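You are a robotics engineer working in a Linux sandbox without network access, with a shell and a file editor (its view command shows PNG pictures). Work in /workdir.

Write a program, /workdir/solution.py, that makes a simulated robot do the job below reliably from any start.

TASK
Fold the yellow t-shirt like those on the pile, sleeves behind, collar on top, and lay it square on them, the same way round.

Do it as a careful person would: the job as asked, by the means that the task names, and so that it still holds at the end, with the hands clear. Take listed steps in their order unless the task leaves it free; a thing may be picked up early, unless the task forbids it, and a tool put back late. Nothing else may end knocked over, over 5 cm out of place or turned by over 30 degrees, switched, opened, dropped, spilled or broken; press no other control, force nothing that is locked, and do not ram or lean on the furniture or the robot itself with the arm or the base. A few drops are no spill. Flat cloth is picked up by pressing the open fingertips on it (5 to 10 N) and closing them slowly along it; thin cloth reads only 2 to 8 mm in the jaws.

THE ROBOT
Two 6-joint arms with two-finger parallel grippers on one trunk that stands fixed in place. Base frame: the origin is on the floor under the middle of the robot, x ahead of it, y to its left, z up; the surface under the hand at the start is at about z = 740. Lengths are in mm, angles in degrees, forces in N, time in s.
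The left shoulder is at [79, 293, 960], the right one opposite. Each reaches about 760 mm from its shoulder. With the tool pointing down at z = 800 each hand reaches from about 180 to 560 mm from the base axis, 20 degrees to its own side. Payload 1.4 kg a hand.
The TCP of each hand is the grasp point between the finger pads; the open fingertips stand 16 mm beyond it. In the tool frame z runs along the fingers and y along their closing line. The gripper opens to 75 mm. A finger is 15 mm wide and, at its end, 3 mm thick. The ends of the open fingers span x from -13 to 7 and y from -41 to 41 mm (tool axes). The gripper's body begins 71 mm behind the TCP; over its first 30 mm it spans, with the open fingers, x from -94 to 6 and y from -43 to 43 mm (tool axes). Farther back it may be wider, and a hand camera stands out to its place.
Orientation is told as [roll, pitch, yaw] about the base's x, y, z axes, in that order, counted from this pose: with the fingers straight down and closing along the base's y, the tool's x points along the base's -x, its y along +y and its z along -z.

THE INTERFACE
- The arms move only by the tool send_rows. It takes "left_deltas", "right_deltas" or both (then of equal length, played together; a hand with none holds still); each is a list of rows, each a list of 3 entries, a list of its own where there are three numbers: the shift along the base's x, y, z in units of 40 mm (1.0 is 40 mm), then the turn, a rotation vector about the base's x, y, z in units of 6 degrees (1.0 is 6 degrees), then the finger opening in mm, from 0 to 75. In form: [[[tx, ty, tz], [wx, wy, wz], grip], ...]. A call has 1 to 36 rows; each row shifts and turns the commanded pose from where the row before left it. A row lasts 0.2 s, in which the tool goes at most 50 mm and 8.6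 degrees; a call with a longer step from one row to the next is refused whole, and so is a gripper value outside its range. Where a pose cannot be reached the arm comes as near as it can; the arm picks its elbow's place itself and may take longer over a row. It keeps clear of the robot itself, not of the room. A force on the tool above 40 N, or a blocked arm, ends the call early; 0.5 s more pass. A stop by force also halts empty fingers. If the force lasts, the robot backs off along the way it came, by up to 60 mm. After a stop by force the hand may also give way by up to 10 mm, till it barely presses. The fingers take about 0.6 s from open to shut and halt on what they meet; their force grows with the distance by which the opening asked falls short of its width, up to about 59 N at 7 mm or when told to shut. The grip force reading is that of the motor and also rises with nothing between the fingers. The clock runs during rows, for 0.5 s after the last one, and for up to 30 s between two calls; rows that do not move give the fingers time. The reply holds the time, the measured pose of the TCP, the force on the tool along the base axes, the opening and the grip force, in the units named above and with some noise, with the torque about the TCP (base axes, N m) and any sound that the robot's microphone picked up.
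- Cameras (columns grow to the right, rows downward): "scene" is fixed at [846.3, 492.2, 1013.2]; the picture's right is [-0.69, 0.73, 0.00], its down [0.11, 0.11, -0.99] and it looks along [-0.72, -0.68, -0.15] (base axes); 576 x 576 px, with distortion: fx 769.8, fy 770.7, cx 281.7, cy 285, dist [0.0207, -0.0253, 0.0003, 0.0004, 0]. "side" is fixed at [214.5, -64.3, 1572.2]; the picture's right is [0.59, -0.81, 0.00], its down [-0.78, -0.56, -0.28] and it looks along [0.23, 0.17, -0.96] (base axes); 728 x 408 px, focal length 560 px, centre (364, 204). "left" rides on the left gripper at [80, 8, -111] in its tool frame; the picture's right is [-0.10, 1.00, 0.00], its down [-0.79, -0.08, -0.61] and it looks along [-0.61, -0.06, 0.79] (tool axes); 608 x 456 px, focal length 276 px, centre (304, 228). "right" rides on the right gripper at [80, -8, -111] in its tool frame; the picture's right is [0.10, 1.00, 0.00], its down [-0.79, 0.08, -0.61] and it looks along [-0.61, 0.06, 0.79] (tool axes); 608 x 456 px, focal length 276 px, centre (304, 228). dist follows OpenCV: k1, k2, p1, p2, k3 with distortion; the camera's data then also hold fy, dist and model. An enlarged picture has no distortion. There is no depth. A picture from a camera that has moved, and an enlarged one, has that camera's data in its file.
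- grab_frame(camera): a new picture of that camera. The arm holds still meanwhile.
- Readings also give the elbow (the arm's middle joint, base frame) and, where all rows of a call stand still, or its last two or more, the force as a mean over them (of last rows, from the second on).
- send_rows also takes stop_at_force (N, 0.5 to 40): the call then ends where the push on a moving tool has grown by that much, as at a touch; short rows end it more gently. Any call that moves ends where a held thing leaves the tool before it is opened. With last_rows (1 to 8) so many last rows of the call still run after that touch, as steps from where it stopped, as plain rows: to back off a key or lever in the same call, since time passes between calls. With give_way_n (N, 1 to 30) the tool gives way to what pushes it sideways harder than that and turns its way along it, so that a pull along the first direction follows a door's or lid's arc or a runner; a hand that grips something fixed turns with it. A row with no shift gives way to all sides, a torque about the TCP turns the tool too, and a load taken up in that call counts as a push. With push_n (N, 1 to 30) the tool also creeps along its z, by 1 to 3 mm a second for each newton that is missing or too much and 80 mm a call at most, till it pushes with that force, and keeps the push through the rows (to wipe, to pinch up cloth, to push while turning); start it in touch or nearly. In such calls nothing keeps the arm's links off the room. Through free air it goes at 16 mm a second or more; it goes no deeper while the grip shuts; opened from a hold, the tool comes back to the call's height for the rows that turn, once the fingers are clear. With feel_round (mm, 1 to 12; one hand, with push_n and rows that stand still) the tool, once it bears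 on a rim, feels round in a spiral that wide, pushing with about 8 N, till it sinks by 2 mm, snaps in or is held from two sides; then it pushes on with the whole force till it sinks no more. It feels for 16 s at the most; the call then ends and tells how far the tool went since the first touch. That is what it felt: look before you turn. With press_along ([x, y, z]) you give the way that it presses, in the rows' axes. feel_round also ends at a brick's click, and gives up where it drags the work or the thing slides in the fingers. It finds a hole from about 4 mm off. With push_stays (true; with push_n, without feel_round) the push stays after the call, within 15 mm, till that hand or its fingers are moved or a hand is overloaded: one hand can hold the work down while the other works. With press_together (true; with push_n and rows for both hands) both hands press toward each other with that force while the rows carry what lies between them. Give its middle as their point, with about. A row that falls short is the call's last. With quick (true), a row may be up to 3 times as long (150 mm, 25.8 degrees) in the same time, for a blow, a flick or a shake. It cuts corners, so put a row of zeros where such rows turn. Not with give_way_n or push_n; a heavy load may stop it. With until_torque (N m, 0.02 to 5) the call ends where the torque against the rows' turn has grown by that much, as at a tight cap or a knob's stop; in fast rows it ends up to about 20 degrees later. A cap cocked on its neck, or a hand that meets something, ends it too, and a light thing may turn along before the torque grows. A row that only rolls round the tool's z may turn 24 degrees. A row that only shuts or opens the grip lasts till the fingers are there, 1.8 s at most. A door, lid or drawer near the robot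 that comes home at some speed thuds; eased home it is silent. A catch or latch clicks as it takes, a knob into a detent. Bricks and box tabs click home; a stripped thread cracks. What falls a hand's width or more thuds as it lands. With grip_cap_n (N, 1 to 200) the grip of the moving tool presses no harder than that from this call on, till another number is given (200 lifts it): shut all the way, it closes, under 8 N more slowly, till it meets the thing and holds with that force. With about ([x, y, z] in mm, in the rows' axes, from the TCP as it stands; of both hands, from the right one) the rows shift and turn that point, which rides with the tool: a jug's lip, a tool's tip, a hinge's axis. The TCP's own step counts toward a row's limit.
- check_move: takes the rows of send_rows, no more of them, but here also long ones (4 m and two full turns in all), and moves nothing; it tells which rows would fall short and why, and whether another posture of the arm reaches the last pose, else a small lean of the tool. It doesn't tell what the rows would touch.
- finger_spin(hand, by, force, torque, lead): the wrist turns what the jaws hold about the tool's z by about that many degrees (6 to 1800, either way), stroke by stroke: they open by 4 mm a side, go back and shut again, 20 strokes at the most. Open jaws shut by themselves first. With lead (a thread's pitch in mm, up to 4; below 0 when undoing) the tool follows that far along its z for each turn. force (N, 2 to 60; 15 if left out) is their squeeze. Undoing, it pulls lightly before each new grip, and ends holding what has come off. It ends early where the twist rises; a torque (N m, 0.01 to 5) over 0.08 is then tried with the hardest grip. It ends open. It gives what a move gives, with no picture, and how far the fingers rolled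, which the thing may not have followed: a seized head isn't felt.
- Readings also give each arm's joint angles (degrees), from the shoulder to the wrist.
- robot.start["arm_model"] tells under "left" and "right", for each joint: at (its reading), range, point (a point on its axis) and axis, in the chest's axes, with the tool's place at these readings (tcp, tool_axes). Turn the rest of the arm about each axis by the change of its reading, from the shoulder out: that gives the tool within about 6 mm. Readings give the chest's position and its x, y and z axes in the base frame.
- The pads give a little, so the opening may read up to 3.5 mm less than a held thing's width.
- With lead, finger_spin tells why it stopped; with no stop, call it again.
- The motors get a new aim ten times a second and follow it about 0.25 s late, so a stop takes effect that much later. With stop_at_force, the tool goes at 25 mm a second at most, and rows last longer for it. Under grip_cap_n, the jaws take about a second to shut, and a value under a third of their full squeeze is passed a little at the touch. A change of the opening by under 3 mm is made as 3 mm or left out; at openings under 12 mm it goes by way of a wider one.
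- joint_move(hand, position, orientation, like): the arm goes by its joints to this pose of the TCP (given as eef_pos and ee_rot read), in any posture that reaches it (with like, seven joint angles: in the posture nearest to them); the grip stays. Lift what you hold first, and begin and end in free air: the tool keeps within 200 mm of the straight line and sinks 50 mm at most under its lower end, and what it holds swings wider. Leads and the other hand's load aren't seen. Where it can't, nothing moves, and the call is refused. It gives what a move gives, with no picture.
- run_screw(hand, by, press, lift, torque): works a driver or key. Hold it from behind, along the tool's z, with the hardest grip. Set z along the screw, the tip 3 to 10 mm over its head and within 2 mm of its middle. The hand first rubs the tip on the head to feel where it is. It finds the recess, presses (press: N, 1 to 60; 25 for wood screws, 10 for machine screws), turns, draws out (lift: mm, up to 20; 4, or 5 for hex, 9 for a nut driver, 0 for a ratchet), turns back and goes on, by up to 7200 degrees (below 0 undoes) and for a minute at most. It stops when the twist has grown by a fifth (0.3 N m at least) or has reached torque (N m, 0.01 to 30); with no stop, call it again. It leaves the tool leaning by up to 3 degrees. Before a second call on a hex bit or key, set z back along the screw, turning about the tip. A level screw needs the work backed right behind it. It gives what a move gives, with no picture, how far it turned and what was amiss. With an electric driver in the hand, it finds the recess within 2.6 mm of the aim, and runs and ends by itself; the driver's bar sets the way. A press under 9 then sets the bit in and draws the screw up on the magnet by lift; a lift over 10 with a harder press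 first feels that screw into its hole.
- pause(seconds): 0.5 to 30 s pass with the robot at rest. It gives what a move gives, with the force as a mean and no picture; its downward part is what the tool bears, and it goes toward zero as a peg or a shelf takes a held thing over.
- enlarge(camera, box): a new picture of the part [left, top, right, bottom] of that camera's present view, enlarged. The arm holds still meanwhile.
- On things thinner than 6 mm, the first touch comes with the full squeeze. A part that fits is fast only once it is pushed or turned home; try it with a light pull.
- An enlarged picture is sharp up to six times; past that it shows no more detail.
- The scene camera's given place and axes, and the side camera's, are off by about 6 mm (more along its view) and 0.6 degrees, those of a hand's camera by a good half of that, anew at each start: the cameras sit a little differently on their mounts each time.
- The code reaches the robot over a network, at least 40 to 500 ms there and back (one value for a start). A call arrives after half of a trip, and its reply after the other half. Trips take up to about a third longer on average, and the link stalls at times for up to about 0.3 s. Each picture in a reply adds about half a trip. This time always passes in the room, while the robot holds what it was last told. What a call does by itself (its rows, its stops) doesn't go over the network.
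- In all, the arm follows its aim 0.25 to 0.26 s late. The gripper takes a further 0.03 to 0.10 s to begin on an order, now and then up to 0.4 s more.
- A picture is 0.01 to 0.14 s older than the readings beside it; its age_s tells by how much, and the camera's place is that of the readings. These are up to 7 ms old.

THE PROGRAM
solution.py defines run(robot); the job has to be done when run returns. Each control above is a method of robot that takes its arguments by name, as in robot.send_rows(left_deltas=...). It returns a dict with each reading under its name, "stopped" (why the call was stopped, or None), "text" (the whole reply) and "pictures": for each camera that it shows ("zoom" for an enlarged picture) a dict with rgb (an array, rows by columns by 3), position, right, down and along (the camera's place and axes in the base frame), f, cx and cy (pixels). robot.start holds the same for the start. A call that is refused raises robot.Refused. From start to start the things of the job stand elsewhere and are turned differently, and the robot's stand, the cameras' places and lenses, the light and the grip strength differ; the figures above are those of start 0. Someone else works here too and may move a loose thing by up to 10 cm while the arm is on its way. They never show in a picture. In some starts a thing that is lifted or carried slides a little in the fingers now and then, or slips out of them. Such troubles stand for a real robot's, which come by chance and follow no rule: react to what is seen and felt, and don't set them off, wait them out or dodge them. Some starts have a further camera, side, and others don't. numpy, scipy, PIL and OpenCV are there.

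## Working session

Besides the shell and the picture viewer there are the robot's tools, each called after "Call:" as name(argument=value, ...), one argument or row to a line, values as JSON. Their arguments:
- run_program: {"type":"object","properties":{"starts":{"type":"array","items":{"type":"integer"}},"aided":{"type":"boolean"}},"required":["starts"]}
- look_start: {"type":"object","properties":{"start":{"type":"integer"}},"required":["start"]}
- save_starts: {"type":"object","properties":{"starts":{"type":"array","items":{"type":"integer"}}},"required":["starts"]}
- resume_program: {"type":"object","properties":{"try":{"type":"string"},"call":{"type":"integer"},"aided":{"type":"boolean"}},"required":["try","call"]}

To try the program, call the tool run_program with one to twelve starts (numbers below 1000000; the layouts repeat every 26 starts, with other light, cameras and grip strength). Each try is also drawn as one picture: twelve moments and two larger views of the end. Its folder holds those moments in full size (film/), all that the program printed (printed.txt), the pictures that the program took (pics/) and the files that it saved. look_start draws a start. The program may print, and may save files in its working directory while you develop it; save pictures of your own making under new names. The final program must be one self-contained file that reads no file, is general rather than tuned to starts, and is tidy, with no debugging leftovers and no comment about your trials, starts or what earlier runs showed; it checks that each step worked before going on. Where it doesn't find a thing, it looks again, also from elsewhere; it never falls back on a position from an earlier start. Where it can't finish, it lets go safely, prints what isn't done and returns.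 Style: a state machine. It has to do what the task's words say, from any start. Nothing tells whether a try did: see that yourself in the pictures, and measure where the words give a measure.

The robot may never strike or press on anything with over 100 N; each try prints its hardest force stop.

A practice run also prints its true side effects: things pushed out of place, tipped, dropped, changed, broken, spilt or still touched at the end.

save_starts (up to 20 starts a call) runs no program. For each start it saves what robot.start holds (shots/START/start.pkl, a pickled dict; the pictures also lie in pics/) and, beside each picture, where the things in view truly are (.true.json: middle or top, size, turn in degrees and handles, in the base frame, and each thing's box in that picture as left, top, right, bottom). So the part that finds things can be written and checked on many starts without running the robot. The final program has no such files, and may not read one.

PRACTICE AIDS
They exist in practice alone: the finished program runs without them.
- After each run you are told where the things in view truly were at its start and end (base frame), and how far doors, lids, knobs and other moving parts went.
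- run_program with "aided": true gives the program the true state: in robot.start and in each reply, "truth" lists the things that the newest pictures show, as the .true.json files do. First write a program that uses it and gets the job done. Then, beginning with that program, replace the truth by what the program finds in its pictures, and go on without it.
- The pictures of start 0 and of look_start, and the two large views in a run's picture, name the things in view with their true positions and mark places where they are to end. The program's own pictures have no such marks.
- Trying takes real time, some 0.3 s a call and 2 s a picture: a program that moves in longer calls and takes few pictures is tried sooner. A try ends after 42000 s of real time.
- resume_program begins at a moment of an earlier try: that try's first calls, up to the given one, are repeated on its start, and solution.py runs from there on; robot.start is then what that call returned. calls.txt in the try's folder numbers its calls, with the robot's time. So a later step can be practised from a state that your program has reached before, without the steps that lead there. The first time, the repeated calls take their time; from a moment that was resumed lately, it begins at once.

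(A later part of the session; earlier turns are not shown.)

```bash
cd /workdir; cat src/a_motion.py
```

```text
"""Fold a t-shirt that lies face down and lay it square on the pile beside it."""
from collections import Counter

import cv2
import numpy as np
from scipy.spatial.transform import Rotation

TABLE = 740.0                                   # height of the work surface
UP = np.array([0.0, 0.0, 1.0])
TOOL_DOWN = np.diag([-1.0, 1.0, -1.0])
TIP = np.array([-3.0, 0.0, 16.0])               # between the fingertips, tool axes
FINGER = 15.0                                   # a finger's width
JOINTS = [0, 1, 3, 4, 5, 6]                     # the readings that are real joints
STICTION = np.array([0.35, 1.1, 1.0, 1.1, 0.4, 0.7])     # degrees a joint trails its aim
SOFTNESS = np.array([0.72, 0.72, 0.72, 5.7, 5.7, 5.7])   # degrees per N m
CAMERA = np.array([83.0, 0.0, -127.0])          # a hand's camera from the fingertips, tool axes


class Trouble(Exception):
    """A step could not be carried out as planned."""


# ---------------------------------------------------------------- geometry

def turn(axis, degrees):
    """Rotation matrix about a unit axis."""
    x, y, z = axis
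    c, s = np.cos(np.radians(degrees)), np.sin(np.radians(degrees))
    k = 1 - c
    return np.array([[c + x * x * k, x * y * k - z * s, x * z * k + y * s],
                     [y * x * k + z * s, c + y * y * k, y * z * k - x * s],
                     [z * x * k - y * s, z * y * k + x * s, c + z * z * k]])


def rotvec(matrix):
    return Rotation.from_matrix(matrix).as_rotvec(degrees=True)


def from_rotvec(vector):
    angle = np.linalg.norm(vector)
    return turn(vector / angle, angle) if angle > 1e-9 else np.eye(3)


def attitude(roll=0.0, pitch=0.0, yaw=0.0):
    """Tool axes for the robot's own roll, pitch and yaw."""
    return turn(UP, yaw) @ turn((0, 1, 0), pitch) @ turn((1, 0, 0), roll) @ TOOL_DOWN


def heading(degrees):
    return np.array([np.cos(np.radians(degrees)), np.sin(np.radians(degrees)), 0.0])


def bearing(vector):
    return float(np.degrees(np.arctan2(vector[1], vector[0])))


def wrap(degrees):
    return (degrees + 180.0) % 360.0 - 180.0


def ease(count):
    """Fractions of a motion that starts and ends softly, without the leading zero."""
    t = np.arange(1, count + 1) / count
    return 0.4 * t + 0.6 * (3 - 2 * t) * t * t


class Frame:
    """A place on the table: u runs along the heading, v to its left."""

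    def __init__(self, x, y, angle):
        self.origin = np.array([x, y, 0.0])
        self.angle = float(angle)
        self.u, self.v = heading(angle), heading(angle + 90)

    def point(self, u, v, z=TABLE):
        return self.origin + np.multiply.outer(u, self.u) + np.multiply.outer(v, self.v) + z * UP

    def local(self, points):
        offset = np.asarray(points)[..., :2] - self.origin[:2]
        return np.stack([offset @ self.u[:2], offset @ self.v[:2]], -1)


class Pose:
    """Fingertip place, tool axes, finger opening and downward press of one hand."""

    def __init__(self, tip, axes, grip, press=0.0):
        self.tip, self.axes, self.grip, self.press = np.array(tip, float), axes, grip, press

    def but(self, shift=0.0, **changes):
        fields = dict(tip=self.tip + shift, axes=self.axes, grip=self.grip, press=self.press)
        return Pose(**{**fields, **changes})

    def toward(self, other, t):
        axes = from_rotvec(t * rotvec(other.axes @ self.axes.T)) @ self.axes
        return Pose(self.tip + t * (other.tip - self.tip), axes,
                    self.grip + t * (other.grip - self.grip),
                    self.press + t * (other.press - self.press))


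# ---------------------------------------------------------------- the arms

class Arm:
    """Kinematics, calibration and command state of one arm."""

    def __init__(self, name, start):
        model, chest = start["arm_model"][name], np.array(start["chest position"])
        self.name, self.side = name, 1 if name == "left" else -1
        self.zero = np.array(model["at"])[JOINTS]
        self.limits = np.array(model["range"])[JOINTS]
        self.points = np.array(model["point"])[JOINTS] + chest
        axes = np.array(model["axis"])[JOINTS]
        self.axes = axes / np.linalg.norm(axes, axis=1)[:, None]
        self.tcp = np.array(model["tcp"]) + chest
        self.tool = Rotation.from_matrix(np.array(model["tool_axes"]).T).as_matrix()
        self.errors = np.zeros(15)      # joint zeros, camera turn and shift, base shift
        self.tones = 0.1, 0.5           # how yellow the bare table and the cloth are to its camera
        self.read(start)
        self.aim = self.q.copy()        # the joint angles that the robot is commanded to
        self.trim = np.zeros(6)
        self.goal = self.pose()

    def read(self, reply):
        self.q = np.array(reply[self.name + "_joint angles"])[JOINTS]
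        self.gap = reply[self.name + "_finger_gap"]

    def holds(self):
        """Whether there is cloth between the jaws."""
        return self.goal.grip == 0 and 0.6 < self.gap < 25

    def chain(self, q):
        """TCP, tool axes, and every joint's point and axis at these joint angles."""
        rot, shift, points, axes = np.eye(3), np.zeros(3), [], []
        for point, axis, angle in zip(self.points, self.axes, q - self.zero):
            points.append(rot @ point + shift)
            axes.append(rot @ axis)
            step = turn(axis, angle)
            shift = shift + rot @ (point - step @ point)
            rot = rot @ step
        return rot @ self.tcp + shift, rot @ self.tool, np.array(points), np.array(axes)

    def true_chain(self, q, errors=None):
        errors = self.errors if errors is None else errors
        tcp, tool, points, axes = self.chain(q + errors[:6])
        return tcp + errors[12:], tool, points + errors[12:], axes

    def pose(self, q=None):
        tcp, tool, _, _ = self.true_chain(self.q if q is None else q)
        return Pose(tcp + tool @ TIP, tool, self.gap)

    def solve(self, pose, seed=None, margin=3.5):
        """Joint readings that put the hand at the pose, or None."""
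        q = np.array(self.q if seed is None else seed)
        target = pose.tip - pose.axes @ TIP
        low, high = self.limits[:, 0] + margin, self.limits[:, 1] - margin
        low[2] = 20 + margin                    # the elbow is never stretched straight
        for _ in range(40):
            tcp, tool, points, axes = self.true_chain(q)
            miss = np.r_[target - tcp, 200 * np.radians(rotvec(pose.axes @ tool.T))]
            if np.linalg.norm(miss) < 0.3:
                return q
            jacobian = np.c_[np.cross(axes, tcp - points), 200 * axes].T
            step = np.degrees(jacobian.T @ np.linalg.solve(jacobian @ jacobian.T + 100 * np.eye(6), miss))
            moved = np.clip(q + step * min(1.0, 25 / np.abs(step).max()), low, high)
            if np.abs(moved - q).max() < 0.01:
                break
            q = moved
        return None

    def leans(self, tips, yaws, least=0.0):
        """For a path of tips, tool axes that lean about the closing line no more than reach demands."""
        pitches, q = [least], self.zero
        for tip, yaw in zip(tips, np.broadcast_to(yaws, len(tips))):
            tip = tip + 15 * heading(bearing(tip - self.points[0]))       # reach to spare
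            for pitch in np.arange(max(least, pitches[-1] - 4), 62, 2):
                found = self.solve(Pose(tip, attitude(0, -pitch, yaw), 0), q, margin=5)
                if found is not None:
                    break
            else:
                raise Trouble(f"the {self.name} hand does not reach {np.round(tip)}")
            q = found
            pitches.append(pitch)
        steps = np.abs(np.subtract.outer(np.arange(len(tips)), np.arange(len(tips))))
        pitches = (np.array(pitches[1:]) - 3.0 * steps).max(1)
        return [attitude(0, -pitch, yaw) for pitch, yaw in zip(pitches, np.broadcast_to(yaws, len(tips)))]

    def within_reach(self, path, seed=None):
        """The path with the tool tipped away from the shoulder, or toward it, as far as reach demands."""
        def tipped(pose, degrees):
            return pose.but(axes=turn(heading(bearing(pose.tip - self.points[0]) + 90), -degrees) @ pose.axes)
        needs, q = [], self.q if seed is None else seed
        for pose in path:
            last = needs[-1] if needs else 0
            for degrees in sorted(range(-40, 70, 2), key=lambda d: abs(d - np.sign(last) * max(abs(last) - 4, 0))):
                found = self.solve(tipped(pose, degrees), q, margin=5)
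                if found is not None:
                    break
            else:
                raise Trouble(f"the {self.name} hand does not reach {np.round(pose.tip)}")
            q = found
            needs.append(degrees)
        slope = 2.5 * np.abs(np.subtract.outer(np.arange(len(path)), np.arange(len(path))))
        needs = np.maximum(needs - slope, 0).max(1) + np.minimum(needs + slope, 0).min(1)
        return [tipped(pose, degrees) for pose, degrees in zip(path, needs)]

    def aims(self, poses):
        """Joint commands for the poses, with a lead for friction and for the press."""
        q, commands = self.q, []
        drag = np.clip((self.aim - self.q) / STICTION, -1, 1)
        for pose in poses:
            ahead = self.solve(pose, q, margin=1)
            if ahead is None:
                raise Trouble(f"the {self.name} hand does not reach {np.round(pose.tip)}")
            drag = np.clip(drag + (ahead - q) / 0.25, -1, 1)
            q = ahead
            _, _, points, axes = self.true_chain(q)
            torque = np.cross(axes, pose.tip - points) @ (-pose.press * UP) / 1000
            command = q + STICTION * drag + SOFTNESS * torque + self.trim
            commands.append(np.clip(command, self.limits[:, 0] + 1.5, self.limits[:, 1] - 1.5))
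        return commands

    def rows(self, commands, grips):
        """Rows for send_rows, and for each the share that it uses of the longest step allowed."""
        tcp, tool, _, _ = self.chain(self.aim)
        rows, shares = [], []
        for command, grip in zip(commands, grips):
            next_tcp, next_tool, _, _ = self.chain(command)
            shift, spin = next_tcp - tcp, rotvec(next_tool @ tool.T)
            rows.append([(shift / 40).tolist(), (spin / 6).tolist(), float(np.clip(grip, 0, 75))])
            shares.append(max(np.linalg.norm(shift) / 48, np.linalg.norm(spin) / 8.3))
            tcp, tool = next_tcp, next_tool
        return rows, shares


class Rig:
    """Moves both arms along poses given in true coordinates."""

    def __init__(self, robot):
        self.robot = robot
        self.left, self.right = Arm("left", robot.start), Arm("right", robot.start)
        self.arms = (self.left, self.right)
        self.doubted = None             # where the shirt was last thought to have moved from

    def other(self, arm):
        return self.right if arm is self.left else self.left

    def take(self, reply):
        for arm in self.arms:
            arm.read(reply)

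    def plan(self, paths):
        """Rows for paths played together; a step that is too long is split."""
        count = max(len(path) for path in paths.values())
        paths = {arm: path + [path[-1]] * (count - len(path)) for arm, path in paths.items()}
        aims = {arm: arm.aims(path) for arm, path in paths.items()}
        shares = [arm.rows(aims[arm], [0] * count)[1] for arm in paths]
        parts = np.ceil(np.max(shares, 0) * 1.02 + 1e-6).astype(int)
        plans = {}
        for arm, path in paths.items():
            commands, grips = [], []
            for before, after, pose, n in zip([arm.aim] + aims[arm], aims[arm], path, parts):
                commands += [before + (after - before) * k / n for k in range(1, n + 1)]
                grips += [pose.grip] * n
            plans[arm] = commands, arm.rows(commands, grips)[0]
        return plans

    def follow(self, paths):
        """Play one list of poses per arm. Raises Trouble where the robot stops or falls short."""
        plans = self.plan(paths)
        count = len(next(iter(plans.values()))[0])
        for first in range(0, count, 36):
            last = min(first + 36, count)
            deltas = {arm.name + "_deltas": rows[first:last] for arm, (_, rows) in plans.items()}
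            reply = self.robot.send_rows(**deltas)
            self.take(reply)
            short = [f"{key}: {reply[key]}" for key in reply if "out of reach" in key]
            if reply["stopped"] or short:
                for arm in paths:
                    arm.aim, arm.trim = arm.q.copy(), np.zeros(6)
                    arm.goal = arm.pose().but(grip=paths[arm][0].grip)
                raise Trouble(str(reply["stopped"] or short[0]))
            for arm, (commands, _) in plans.items():
                arm.aim = commands[last - 1]
        for arm, path in paths.items():
            arm.goal = path[-1]

    def carry(self, paths):
        """Follow paths on which the tools may tip as reach demands."""
        self.follow({arm: arm.within_reach(path) for arm, path in paths.items()})

    def hindrance(self, paths):
        """What keeps the arms from following the paths; nothing if they stay clear of the robot and of each other."""
        stride = -(-max(len(path) for path in paths.values()) // 35)
        thinned = {arm: path[stride - 1::stride] + path[-1:] for arm, path in paths.items()}
        try:
            deltas = {arm.name + "_deltas": arm.rows(arm.aims(path), [pose.grip for pose in path])[0]
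                      for arm, path in thinned.items()}
        except Trouble as trouble:
            return str(trouble)
        verdict = self.robot.check_move(**deltas)["text"]
        return "" if "every row is in reach" in verdict else verdict

    def allows(self, paths):
        return not self.hindrance(paths)

    @staticmethod
    def line(legs, speed=30.0, spin=6.0):
        """Straight paths of equal length, for {arm: (from, to)}; speeds are per row."""
        count = 1
        for start, end in legs.values():
            count = max(count, np.linalg.norm(end.tip - start.tip) / speed,
                        np.linalg.norm(rotvec(end.axes @ start.axes.T)) / spin)
        return {arm: [start.toward(end, t).but(grip=end.grip) for t in ease(int(np.ceil(count)))]
                for arm, (start, end) in legs.items()}

    def route(self, *stations, speed=30.0, spin=6.0):
        """Paths through stations, each a dict of poses by arm."""
        at = {arm: arm.goal for station in stations for arm in station}
        paths = {arm: [] for arm in at}
        for station in stations:
            legs = {arm: (at[arm], station.get(arm, at[arm])) for arm in at}
            for arm, part in self.line(legs, speed, spin).items():
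                paths[arm] += part
            at.update(station)
        return paths

    def go(self, *stations, speed=30.0, spin=6.0):
        self.follow(self.route(*stations, speed=speed, spin=spin))

    def sweep(self, station):
        """Paths to a station through free air, straight in the joints."""
        legs, count = {}, 1
        for arm, pose in station.items():
            start, end = arm.solve(arm.goal, margin=0), arm.solve(pose, arm.zero)
            if end is None:
                raise Trouble(f"the {arm.name} hand does not reach {np.round(pose.tip)}")
            legs[arm] = arm.q if start is None else start, end
            count = max(count, np.linalg.norm(pose.tip - arm.goal.tip) / 36,
                        np.linalg.norm(rotvec(pose.axes @ arm.goal.axes.T)) / 6.3)
        paths = {}
        for arm, (start, end) in legs.items():
            floor = min(arm.goal.tip[2], station[arm].tip[2])
            poses = [arm.pose(start + t * (end - start)) for t in ease(int(count) + 1)]
            paths[arm] = [pose.but(max(floor - pose.tip[2], 0) * UP, grip=station[arm].grip) for pose in poses]
        return paths

    def tries(self, station):
        """Move to the station if there is a clear way; tells whether there was."""
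        for way in (self.sweep, self.route):
            paths = way(station)
            if self.allows(paths):
                self.follow(paths)
                return True
        return False

    def travel(self, station):
        """Bring empty hands to a station: together, or one by one with the other out of the way."""
        station = {arm: arm.within_reach([pose], arm.zero)[0] for arm, pose in station.items()}
        if self.tries(station):
            return
        waiting = [arm for arm in self.arms if not arm.holds()]
        for lift in (0, 0, 40):
            for arm in waiting if lift else ():
                self.tries({arm: arm.within_reach([arm.goal.but(lift * UP)])[0]})
            waiting = [arm for arm in waiting if not self.tries({arm: self.rest(arm)})]
        for arm, pose in station.items():
            if not self.tries({arm: pose}):
                raise Trouble(f"the {arm.name} hand finds no clear way to {np.round(pose.tip)}")

    @staticmethod
    def rest(arm):
        return Pose((340, arm.side * 250, 945), attitude(), 0)

    def nudge(self, arm, shift):
        """Shift an open hand without regard to where it is commanded to."""
        rows = [[(share * shift / 40).tolist(), [0, 0, 0], 30] for share in (0, 0.1, 0.2, 0.2, 0.25, 0.25)]
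        self.take(self.robot.send_rows(**{arm.name + "_deltas": rows}))
        arm.aim, arm.goal = arm.q.copy(), arm.pose().but(grip=30)

    def homes(self, arm):
        """Bring an arm to rest by its joints, after which its command is known exactly; tells whether it went."""
        pose = self.rest(arm)
        q = arm.solve(pose, arm.zero)
        tcp, tool, _, _ = arm.chain(q)
        angles = Rotation.from_matrix(tool @ TOOL_DOWN.T).as_euler("xyz", degrees=True)
        try:
            self.take(self.robot.joint_move(hand=arm.name, position=tcp.tolist(), orientation=angles.tolist(),
                                            like=np.insert(q, 2, 0).tolist()))
        except self.robot.Refused:
            return False
        arm.aim, arm.goal = q, pose.but(grip=30)
        return True

    def withdraw(self):
        """From any state: open the jaws, lift the hands and bring the arms to rest, in stages if they are hemmed in."""
        for arm in self.arms:
            self.nudge(arm, np.clip(TABLE + 150 - arm.pose().tip[2], 0, 120) * UP)
        waiting = self.arms
        for _ in range(5):
            waiting = [arm for arm in waiting if not self.homes(arm)]
            for arm in waiting:
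                self.nudge(arm, np.clip(self.rest(arm).tip - arm.pose().tip, -60, 60))

    def settle(self, arms):
        """Take out what friction has left between the hands and their goals."""
        for attempt in range(2):
            off = [arm for arm in arms if np.linalg.norm(arm.pose().tip - arm.goal.tip) > 2]
            if not off:
                break
            for arm in off:
                wanted = arm.solve(arm.goal, margin=0)
                if attempt and wanted is not None:
                    arm.trim = np.clip(0.8 * (wanted - arm.q), -1.5, 1.5)
            self.follow({arm: [arm.goal] * 2 for arm in off})
        for arm in arms:
            arm.trim = np.zeros(6)
```

```bash
cd /workdir; cat src/c_skills.py
```

```text
# ---------------------------------------------------------------- looking

def shoot(rig, arms):
    """A view by each of the arms. A picture is older than its readings, so the soft joints first come to rest."""
    rig.take(rig.robot.pause(seconds=0.5))
    return [View(rig, arm, rig.robot.grab_frame(camera=arm.name)["pictures"][arm.name]) for arm in arms]


def look(rig, *stations):
    views = []
    for station in stations:
        rig.travel(station)
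        views += shoot(rig, station)
    return views


def mirrored(rig, tip, yaw=0.0, pitch=0.0, middle=0.0):
    """A pose for the left hand and its mirror image for the right, fingers shut."""
    return {arm: Pose((tip[0], middle + arm.side * tip[1], tip[2]), attitude(0, pitch, arm.side * yaw), 0)
            for arm in rig.arms}


def vantage(arm, target, yaw, distance):
    """A pose whose camera has the target in the part of its picture that the fingers leave free."""
    across = heading(bearing(target - arm.points[0]) + 90)
    for lean in sorted(range(-20, 55, 5), key=abs):
        axes = turn(across, -lean) @ attitude(0, 0, yaw)
        camera = target - distance * (turn(axes[:, 1], -20) @ axes[:, 2])
        pose = Pose(camera - axes @ CAMERA, axes, 0)
        if arm.solve(pose, arm.zero, margin=6) is not None:
            return pose
    raise Trouble(f"the {arm.name} camera cannot be brought over {np.round(target)}")


def look_across(rig, middle):
    """Views of cloth in front of the robot, by both hands from its two sides."""
    x, y = np.clip(middle[:2], (340, -60), (445, 60))
    return look(rig, *[mirrored(rig, (x + step, 115, 935), -90, -18, y) for step in (-35, 35)])


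def look_round(rig, arm, middle):
    """Views of a folded shirt by one hand, from above its two sides."""
    out = bearing(middle - arm.points[0])
    first = 1 if wrap(bearing(-arm.goal.axes[:, 0]) - out) > 0 else -1
    stations = [{arm: vantage(arm, middle + step * heading(out), out + 80 * side, 330)}
                for side, step in ((first, -35), (first, 35), (-first, 35), (-first, -35))]
    other = rig.other(arm)
    if np.linalg.norm(other.goal.tip - rig.rest(other).tip) > 20:
        rig.travel({other: rig.rest(other), **stations[0]})
    return look(rig, *stations)


def doubt(rig, patch):
    """Ask for a new look at a shirt that seems to have moved, unless such a look has found it at this very place."""
    middle = patch.points[patch.mask].mean(0)
    if rig.doubted is None or np.linalg.norm(middle - rig.doubted) > 10:
        rig.doubted = middle
        raise Trouble("the shirt does not seem to be where it was")


def confirm(rig, arms, patch):
    """From just above the shirt, make sure that it still lies where it was measured. Gives the views."""
    views = shoot(rig, arms)
    if any(patch.missing(view) > 0.18 for view in views):
        doubt(rig, patch)
    return views


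# ---------------------------------------------------------------- handling cloth

FRONT = 204.0                                   # a low camera nearer than this meets the robot's mount
HOLDS = np.array([(45, 125), (45, -125), (365, 135), (365, -135)])      # places to press on a flat shirt
HEM_CORNER, SLEEVE_END = (4, 171), (301, 239)   # where a flat shirt's side is pinched
BOTH_PLIES = 1.25                               # the jaws' least opening on a shirt's front and back together
HEM_ROLLS = (25, 45)                            # the hand rolls the hem over, from the pinch to laying it down
ARC_STEPS, ARC_LOOK = 22, 17                    # the steps of the collar's arc, and those up to a look at the fold
TOO_LONG, ARC_BACK = 7, 5                       # a fold that far out is unrolled again, back to that step
BEND = 10                                       # the length of cloth that the round of the collar's fold takes up
TAUT, ROLL_ON = 20, 6                           # the pull that lays the collar flat, and how far it rolls the fold on
COLLAR_WIPE = 25                                # how far the fingers stroke the shoulders as they let go
JAWS, BEFORE = 50, 22                           # scooping an edge: the opening, and the finger's way outside it
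UNDER = (18, 21, 24, 24)                        # its way under the edge, try by try
ALL_PLIES = (6.0, 5.5, 5.0, 4.5)                # the jaws' least opening on a folded shirt, try by try
BALANCE = 0.49                                  # the share of its length at which a folded shirt hangs level
# The hand's way over the pile, as (distance short of the place, height above the pile, lean of the tool).
ONTO_PILE = ((201, 25, 35), (131, 55, 25), (93, 88, 18), (54, 120, 12), (25, 88, 12), (1, 53, 14), (-16, 22, 18))


def touch(rig, poses, force):
    """Set the fingertips down on the poses from above and press with the force."""
    rig.go({arm: pose.but(22 * UP) for arm, pose in poses.items()})
    rig.settle(poses)
    rig.follow({arm: [pose.but(height * UP) for height in (18, 13, 9, 5, 2)]
                + [pose.but(press=share * force) for share in (0.2, 0.5, 0.8, 1)] for arm, pose in poses.items()})
    for _ in range(4):
        rise = {arm: arm.pose().tip[2] - arm.goal.tip[2] for arm in poses}
        off = [arm for arm in poses if abs(rise[arm]) > 1.5]
        if not off:
            return
        rig.follow({arm: [arm.goal.but(rise[arm] * UP)] for arm in off})


def press_along(rig, paths, force):
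    """From above the paths' beginnings: press on the cloth, move it along them and lift off."""
    touch(rig, {arm: path[0] for arm, path in paths.items()}, force)
    rig.follow({arm: [pose.but((arm.goal.tip[2] - path[0].tip[2]) * UP, press=force) for pose in path[1:]]
                for arm, path in paths.items()})
    rig.carry({arm: [arm.goal.but(height * UP, press=0) for height in (0, 8, 25, 55)] for arm in paths})


def hold_pairs(start, end):
    """Pairs of holds for sliding a flat shirt, those first that pull the cloth rather than push it."""
    grid = np.stack(np.meshgrid(np.arange(10, 440, 20.0), np.arange(-250, 251, 20.0)), -1).reshape(-1, 2)
    cloth = grid[[cv2.pointPolygonTest(np.float32(outline(PATTERN)), point, False) > 0 for point in grid.tolist()]]
    drag = start.local(end.point(*cloth.T)) - cloth
    drag /= np.linalg.norm(drag, axis=1)[:, None] + 1e-6
    centre = cloth.mean(0)
    load = np.r_[drag.mean(0), ((cloth - centre) * drag[:, ::-1]).mean(0) @ (1, -1)]

    def pushing(pair):
        a, b = pair - centre
        forces = np.linalg.lstsq([[1, 0, 1, 0], [0, 1, 0, 1], [-a[1], a[0], -b[1], b[0]]], load, rcond=None)[0]
        apart = (a - b) / np.linalg.norm(a - b)
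        return min(sum(1.3 * np.linalg.norm(force) - force @ arm / np.linalg.norm(arm)
                       for force, arm in ((forces[:2] + t * apart, a), (forces[2:] - t * apart, b)))
                   for t in np.linspace(-0.5, 1, 16))
    return sorted(HOLDS[[(0, 1), (2, 3), (2, 1), (0, 3), (2, 0), (1, 3)]], key=pushing)


def slide(rig, start, end, pairs):
    """Slide the shirt from one frame to another, each hand pressing on it, with the first pair in reach."""
    count = int(np.linalg.norm(start.point(*HOLDS.T) - end.point(*HOLDS.T), axis=1).max() / 12) + 2
    shift, spin = end.origin - start.origin, wrap(end.angle - start.angle)
    frames = [Frame(*(start.origin + t * shift)[:2], start.angle + t * spin) for t in np.r_[0, ease(count)]]

    def path(arm, hold, other, yaw, lean):
        taut = 3 * (hold - other) / np.linalg.norm(hold - other)
        tips = [frame.point(*(hold + taut * min(1, k / 3)), CLOTH) for k, frame in enumerate(frames)]
        if hold[0] < PATTERN[1, 0]:
            axes = [attitude(0, -lean, -arm.side * yaw)] * len(tips)
        else:
            axes = arm.leans([tip + 60 * UP for tip in tips], bearing(tips[-1] - arm.points[0]))
        return [Pose(tip, tool, 0) for tip, tool in zip(tips, axes)]

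    for left, right in pairs:
        for posture in ((80, 30), (80, 40), (0, -8), (45, 0)):
            try:
                paths = {rig.left: path(rig.left, left, right, *posture),
                         rig.right: path(rig.right, right, left, *posture)}
            except Trouble:
                continue
            above = {arm: poses[0].but(60 * UP) for arm, poses in paths.items()}
            if rig.allows({arm: [above[arm]] + [pose.but(-5 * UP, press=4) for pose in poses] + [poses[-1].but(50 * UP)]
                           for arm, poses in paths.items()}) and rig.tries(above):
                press_along(rig, paths, 4)
                return
    raise Trouble("the hands do not reach the shirt")


def shove(rig, arm, patch, start, end, spin, attempt=0):
    """Move a folded shirt under the two open fingertips, from start to end, and turn it on the way."""
    first, last = (bearing(point - arm.points[0]) for point in (start, end))
    count = int(max(abs(spin) / 6, np.linalg.norm(end - start) / 12)) + 2
    turned, shares = spin + np.clip(spin, -4.5, 4.5), np.r_[0, ease(count)]      # the cloth follows a little late
    yaws = ((first + last - turned) / 2 if abs(spin) > 30 else last - turned) + shares * turned
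    tips = [np.r_[(start + t * (end - start))[:2], TABLE + 8] for t in shares]
    for ahead in np.sign(spin) * np.arange(0, 41, 10):     # near the robot, the camera has to begin farther round
        path = [Pose(tip, tool, 75) for tip, tool in zip(tips, arm.leans(tips, yaws + ahead))]
        rig.travel({arm: path[0].but(85 * UP, grip=0)})
        way_down = [path[0].but(height * UP) for height in (75, 60, 45, 30, 15, 0)]
        if rig.allows({arm: [pose.but((-10 - 5 * attempt, 0, -4)) for pose in way_down + path[::2]]}):
            break
    confirm(rig, [arm], patch)
    rig.follow({arm: [arm.goal.but(grip=75)]})
    press_along(rig, {arm: path}, 3 + attempt)


def closing_line(pose, toward):
    """The direction along the jaws' closing line that points most nearly the given way."""
    return pose.axes[:, 1] * np.sign(pose.axes[:, 1] @ toward)


def astride(arm, edge, inward):
    """Open jaws across a flat edge: one finger bears on the table just outside it, the other on the cloth."""
    opening = 33
    tip = edge + heading(inward) * opening / 2
    axes = arm.leans([tip - 8 * UP, tip + 30 * UP] * 2, wrap(2 * (inward - 90)) / 2, -6)[1]
    return Pose(tip, turn(heading(inward + 90), -2.5) @ axes, opening)


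def pinch(rig, grips):
    """Pinch up cloth, for {arm: (pose, inward)}: the inner finger stays and the outer one closes on it."""
    for _ in range(3):
        touch(rig, {arm: pose for arm, (pose, _) in grips.items()}, 6)
        rig.follow({arm: [arm.goal.but(shut / 2 * closing_line(pose, heading(inward)), grip=pose.grip - shut)
                          for shut in pose.grip * np.arange(1, 9) / 8] for arm, (pose, inward) in grips.items()})
        grips = {arm: (pose.but((-3 if arm.holds() else 9) * heading(inward)), inward)
                 for arm, (pose, inward) in grips.items() if arm.gap < BOTH_PLIES}
        if not grips:
            return
        rig.follow({arm: [arm.goal.but(height * UP, grip=pose.grip, press=0) for height in (3, 6, 15, 22)]
                    for arm, (pose, _) in grips.items()})
    raise Trouble("the fingers do not get hold of the cloth")


def letting_go(pose, toward, wipe):
    """Open the jaws in a direction, wipe the pinched curl flat that way, and draw the hand back."""
    line = closing_line(pose, toward)
    path = [pose.but(k / 2 * line * (1, 1, 0) + abs(k / 2 * line[2]) * UP, grip=k, press=0) for k in (12, 18, 24)]
    level = line * (1, 1, 0) / np.linalg.norm(line[:2])
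    path += [path[-1].but(t * wipe * level) for t in (0.2, 0.4, 0.6, 0.8, 1.0)]
    return path + [path[-1].but(k * (0.6 * UP - 0.5 * pose.axes[:, 2])) for k in (10, 28, 50)]


def carry_over(rig, paths, toward, steps=slice(None)):
    """Carry pinched cloth along the paths, or these steps of them. If a hand loses it, the other lays it back."""
    try:
        rig.follow({arm: path[steps] for arm, path in paths.items()})
    except Trouble:
        reached = [np.argmin([np.linalg.norm(pose.tip - arm.goal.tip) for pose in path])
                   for arm, path in paths.items() if arm.holds()]
        if reached:
            rig.follow({arm: [pose.but(8 * UP) for pose in path[min(reached)::-1]] for arm, path in paths.items()})
            rig.carry({arm: letting_go(arm.goal, -toward, 20) for arm in paths})
        raise


def take_side(rig, arm, frame, side, edge, pattern):
    """Pinch the shirt's side at edge, a (u, distance from the middle). Gives the frame as this hand finds it.

    With a pattern, the shirt is flat here and the hand's camera checks its place from close by."""
    point, other = frame.point(edge[0], side * edge[1], CLOTH), rig.other(arm)
    aside = {} if other.holds() else {other: Pose((400, other.side * 330, 900), attitude(), 0)}
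    slants = frame.angle - side * np.array([59, 52, 44, 34, 24])
    for inward in slants:
        pose = astride(arm, point, inward)
        if (pose.tip + pose.axes @ CAMERA)[0] > FRONT or inward == slants[-1]:
            rig.travel({arm: pose.but(55 * UP, grip=0), **aside})
            if rig.allows({arm: [pose, pose.but(-5 * UP - 6 * frame.u, press=6)]}):
                break
    shift = np.zeros(3)
    if pattern is not None:
        found, _, share = fit_shirt(shoot(rig, [arm]), frame, pattern, False)
        if share > 0.08:
            shift = found.point(edge[0], side * edge[1], CLOTH) - point
        elif not other.holds():
            raise Trouble("the shirt does not seem to be where it was")
    pinch(rig, {arm: (pose.but(shift), inward)})
    return Frame(*(frame.origin + shift)[:2], frame.angle)


def flap_path(arm, frame, side, line, yaw, rolls, height, haste):
    """The arc on which a hand lays the cloth that it holds over a line, given as a distance from the middle.

    With haste above 1 the hand turns to its last yaw early, which keeps it farther from the other hand."""
    u, v = frame.local(arm.goal.tip) * (1, side)
    flap, shares = max(v - line, 15), ease(16)
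    along, up = np.cos(np.pi * shares), np.sin(np.pi * shares)
    across = v + flap * (along - 1 - 0.15 * up) + 22 * shares        # with slack for the round of the fold
    heights = arm.goal.tip[2] + (0.8 * flap + 8) * up + height * shares
    tips = [frame.point(u, side * offset, z) for offset, z in zip(across, heights)]
    first = bearing(turn(frame.u, -side * rolls[0]) @ arm.goal.axes[:, 1]) - 90
    axes = arm.leans(tips, first + np.minimum(haste * shares, 1) * wrap(frame.angle - side * yaw - first))
    return arm.within_reach([Pose(tip, turn(frame.u, side * np.interp(t, (0, 1), rolls)) @ tool, 0)
                             for t, tip, tool in zip(shares, tips, axes)])


def fold_side(rig, frame, side, hem, sleeve, lines, layer, pattern=None):
    """Fold one side in, by its hem, its sleeve or both; lines are the fold's distances from the middle there."""
    across, beside = (rig.right, rig.left) if side > 0 else (rig.left, rig.right)
    flaps = {}
    if hem is not None:
        found = take_side(rig, across, frame, side, hem, pattern)
        rig.go({across: across.goal.but(3 * UP, press=0, axes=turn(frame.u, side * HEM_ROLLS[0]) @ across.goal.axes)})
        if not across.holds():
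            raise Trouble("the hem has slipped from the fingers")
        flaps[across] = found, side, lines[0], 10, HEM_ROLLS, 5
    if sleeve is not None:
        found = take_side(rig, beside, frame, side, sleeve, pattern)
        flaps[beside] = found, side, lines[1], 30, (0, 0), 16 + 8 * layer
    for haste in (1, 1.6, 2.6):
        paths = {arm: flap_path(arm, *flap, haste) for arm, flap in flaps.items()}
        if rig.allows({arm: [pose.but((arm is across) * 8 * frame.u) for pose in path] for arm, path in paths.items()}):
            break
    carry_over(rig, paths, -side * frame.v)
    rig.carry({arm: letting_go(arm.goal, -side * frame.v, 38 if arm is beside else 0) for arm in paths})
    rig.carry(rig.route({arm: arm.goal.but(arm.side * 70 * frame.v + 20 * UP) for arm in paths}))


def collar_path(arm, held, strip, length, pull, sideways, lean, roll):
    """The way of a hand that holds a shoulder: up, over and down at a slant, so that the strip rolls over itself.

    Once the fold has formed, the last steps go farther by the pull, which takes the slack out of the upper half."""
    frame, path = strip.frame, []
    first, v = frame.local(held.tip)
    last = Pose(0, turn(frame.v, -roll) @ attitude(0, -lean, frame.angle - arm.side * 80), 0)
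    foot = strip.length - 2 * length + 39 - roll - lean        # where the falling leg would meet the table
    half = (first - foot) / 2
    for t, pulled in zip(ease(ARC_STEPS), np.interp(range(ARC_STEPS), (ARC_LOOK - 1, ARC_STEPS - 1), (0, pull))):
        u = first + t * (foot + 26 - first)
        height = np.hypot(half, 60) - np.hypot(u - foot - half, 60)
        tip = frame.point(u - pulled, v + arm.side * min(8 * t, 2) + t * sideways, held.tip[2] + height)
        path.append(Pose(tip, held.toward(last, t).axes, 0))
    return arm.within_reach(path)


def collar_paths(rig, held, strip, *shape):
    """The ways of both hands, leaning so that they keep clear of each other and of the robot."""
    frame, lean, roll = strip.frame, 27, 8
    for _ in range(6):
        paths = {arm: collar_path(arm, pose, strip, *shape, lean, roll) for arm, pose in held.items()}
        wholes = {arm: path + letting_go(path[-1], -frame.u, COLLAR_WIPE) for arm, path in paths.items()}
        hindrance = rig.hindrance({arm: [pose.but(-3 * arm.side * frame.v) for pose in wholes[arm]] for arm in held})
        if not hindrance:
            break
        lean, roll = (lean + 4, roll) if "other arm" in hindrance else (lean, roll - 4)
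    return paths


def take_shoulders(rig, strip, right, left):
    """Pinch the strip by its two far corners, next to its right and left edge."""
    frame, grips = strip.frame, {}
    for arm, v in ((rig.left, left - 12), (rig.right, right + 12)):
        edge = frame.point(np.median(strip.patch.ends(v - 7, v + 7)[:, 2]), v, CLOTH)
        inward = frame.angle - arm.side * 135
        grips[arm] = astride(arm, edge - 5 * heading(inward), inward), inward
    rig.travel({arm: pose.but(45 * UP, grip=0) for arm, (pose, _) in grips.items()})
    confirm(rig, rig.arms, strip.patch)
    rig.follow({arm: [arm.goal.but(grip=pose.grip)] for arm, (pose, _) in grips.items()})
    pinch(rig, grips)


def fold_collar(rig, strip, length, side):
    """Lay the shoulders on the hem, their spare width to one side, so that the shirt ends as long as asked.

    Before they come down, the hands look where the fold has formed, and so how much slack there is to take out.
    If it has rolled too far, they go back and come again on a smaller arc."""
    def roll(smaller, pull, *steps):
        carry_over(rig, collar_paths(rig, held, strip, wanted - smaller, pull, sideways), -frame.u, slice(*steps))

    def excess():
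        return strip.length - BEND - lower_length(shoot(rig, rig.arms), frame) - wanted
    frame, zones = strip.frame, ((15, 70), (strip.length - 65, strip.length - 35))
    hem, shoulders = (np.median(strip.patch.sides(*zone)[:, 1:], 0) for zone in zones)
    sideways = np.mean(hem - shoulders) + side * np.clip((np.ptp(shoulders) - np.ptp(hem) - 3) / 2, 2, 7)
    take_shoulders(rig, strip, *shoulders)
    held, wanted = {arm: arm.goal for arm in rig.arms}, length - ROLL_ON
    roll(0, TAUT, ARC_LOOK)
    smaller, too_far = 0, excess()
    if too_far > TOO_LONG:
        smaller = min(too_far, 25)
        roll(0, TAUT, ARC_LOOK - 2, ARC_BACK, -1)
        roll(smaller, TAUT, ARC_BACK, ARC_LOOK)
        too_far = excess()
    roll(smaller, TAUT + 2 * (smaller + np.clip(too_far, 0, 8)), ARC_LOOK, None)
    for share in (1, 0.6, 0.2):                 # of the stroke, as the robot's body leaves room
        paths = {arm: arm.within_reach(letting_go(arm.goal, -frame.u, share * COLLAR_WIPE)) for arm in rig.arms}
        if rig.allows(paths):
            break
    rig.follow(paths)


def leaning(arm, frame, tip, pitch, lean):
    """A pose at the tip that leans across the frame toward the other arm, and how much of that lean is out of reach."""
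    for lack in range(0, 61, 3):
        pose = Pose(tip, turn(frame.u, arm.side * (lack - lean)) @ attitude(0, -pitch, frame.angle), 0)
        if arm.solve(pose, arm.zero, margin=6) is not None:
            break
    return pose, lack


def lower_finger(pose):
    return pose.tip - pose.grip / 2 * closing_line(pose, UP)


def skim(rig, arm, way, length):
    """From a touch of the table, move the lower fingertip along it, so lightly that it does not stick."""
    start = lower_finger(arm.pose())
    rig.follow({arm: [arm.goal.but((arm.pose().tip[2] + 1 - arm.goal.tip[2]) * UP, press=0)]})
    for done, aim in zip((0, 0.3, 0.55, 1, 1), (0.3, 0.55, 1, 1, 1)):
        moved = lower_finger(arm.pose()) - start
        stuck = moved @ way < done * length - 6
        if done == 1 and not stuck:
            break
        rise = 2.5 if stuck else np.clip(1 - moved[2], -4, 0)
        rig.go({arm: arm.goal.but((aim - done) * length * way + rise * UP)}, speed=5)


def scoop(rig, arm, pose, way, depth):
    """Slip the lower finger under the edge of a folded shirt and shut the jaws on it.

    The upper finger comes straight down, so that it does not shift the top layer against the others."""
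    touch(rig, {arm: pose}, 2)
    if arm.pose().tip[2] > pose.tip[2] + 12:
        raise Trouble("the finger does not get down beside the shirt")
    skim(rig, arm, way, BEFORE + depth)
    dive = JAWS / 2 * closing_line(pose, UP) * (1, 1, -1)
    rig.follow({arm: [arm.goal.but(t * (dive + 8 * t * UP), grip=(1 - t) * JAWS) for t in np.arange(1, 9) / 8]})


def put_back(rig, arm, pose, way):
    """Lay a scooped edge down again, open the jaws upward and draw the lower finger out."""
    rig.go({arm: pose.but(3 * UP)}, speed=10)
    rig.follow({arm: [arm.goal.but(k / 2 * closing_line(pose, UP), grip=k) for k in (14, 22, 30)]})
    rig.carry(rig.route({arm: arm.goal.but(15 * UP - 45 * way)}, speed=10))


def smooth_out(rig, arm, outward):
    """Open the jaws outward and stroke the edge that they held flat, with the inner finger."""
    def dip(pose):                              # of that finger's lowest corner, however the tool has to tip
        return pose.grip / 2 * closing_line(pose, outward)[2] + FINGER / 2 * abs(pose.axes[2, 0])
    line = closing_line(arm.goal, outward) * (1, 1, 0) + 0.25 * UP
    path = [arm.goal.but(k / 2 * line, grip=k) for k in (14, 22, 30)]
    path += [path[-1].but(t * (45 * outward - 5 * UP)) for t in np.arange(1, 7) / 6]
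    path += [path[-1].but(k * (UP + 0.4 * outward)) for k in (8, 20, 38, 60)]
    rig.carry({arm: [pose.but(dip(tipped) * UP) for pose, tipped in zip(path, arm.within_reach(path))]})


def draw_onto(rig, arm, package, pile, top, attempt):
    """Take the folded shirt by the side next to the pile, draw it up over the pile and lay it down.

    The shirt always trails at a slant: hanging, it would fall open, and flat, it would drag the pile along."""
    def stations(u, v, pitch):
        u += (pile.length - package.length) / 2
        return [leaning(arm, pile.frame, pile.frame.point(u, v - side * short, top + height), pitch, lean)
                for short, height, lean in ONTO_PILE]

    def near_edge(patch):
        return np.median(patch.sides(along - 15, along + 15)[:, 2 if side > 0 else 1])
    side, frame, along = arm.side, package.frame, BALANCE * package.length
    edge, way = near_edge(package.patch), -side * frame.v
    room = abs(pile.frame.local(frame.point(along, edge))[1]) - pile.width / 2 - BEFORE
    lean = min(58, np.degrees(np.arctan2(room, top - TABLE + 25)))
    for pitch in range(0, 41, 5):
        pose, lack = leaning(arm, frame, frame.point(along, edge, TABLE + 20), pitch, lean)
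        if lack < 4 and max(lack for _, lack in stations(along + 8, side * 60, pitch)) < 10:
            break
    beside = frame.point(along, edge + side * BEFORE, TABLE + 2)
    pose = Pose(beside + JAWS / 2 * closing_line(pose, UP), pose.axes, JAWS)
    rig.travel({arm: pose.but(70 * UP, grip=0)})
    if not abs(near_edge(Patch(confirm(rig, [arm], package.patch), frame, (along, 0), CLOTH)) - edge) < 20:
        doubt(rig, package.patch)
    scoop(rig, arm, pose, way, UNDER[attempt])
    shut, (u, v) = arm.goal, frame.local(arm.pose().tip)
    rig.carry(rig.route({arm: leaning(arm, frame, frame.point(u, v + side * 10, TABLE + 58), pitch, 48)[0]}, speed=10))
    if arm.gap < ALL_PLIES[attempt]:
        put_back(rig, arm, shut, way)
        raise Trouble("the jaws do not hold all layers of the shirt")
    rig.carry(rig.route(*[{arm: pose} for pose, _ in stations(u, v, pitch)], speed=16))
    smooth_out(rig, arm, side * pile.frame.v)
```

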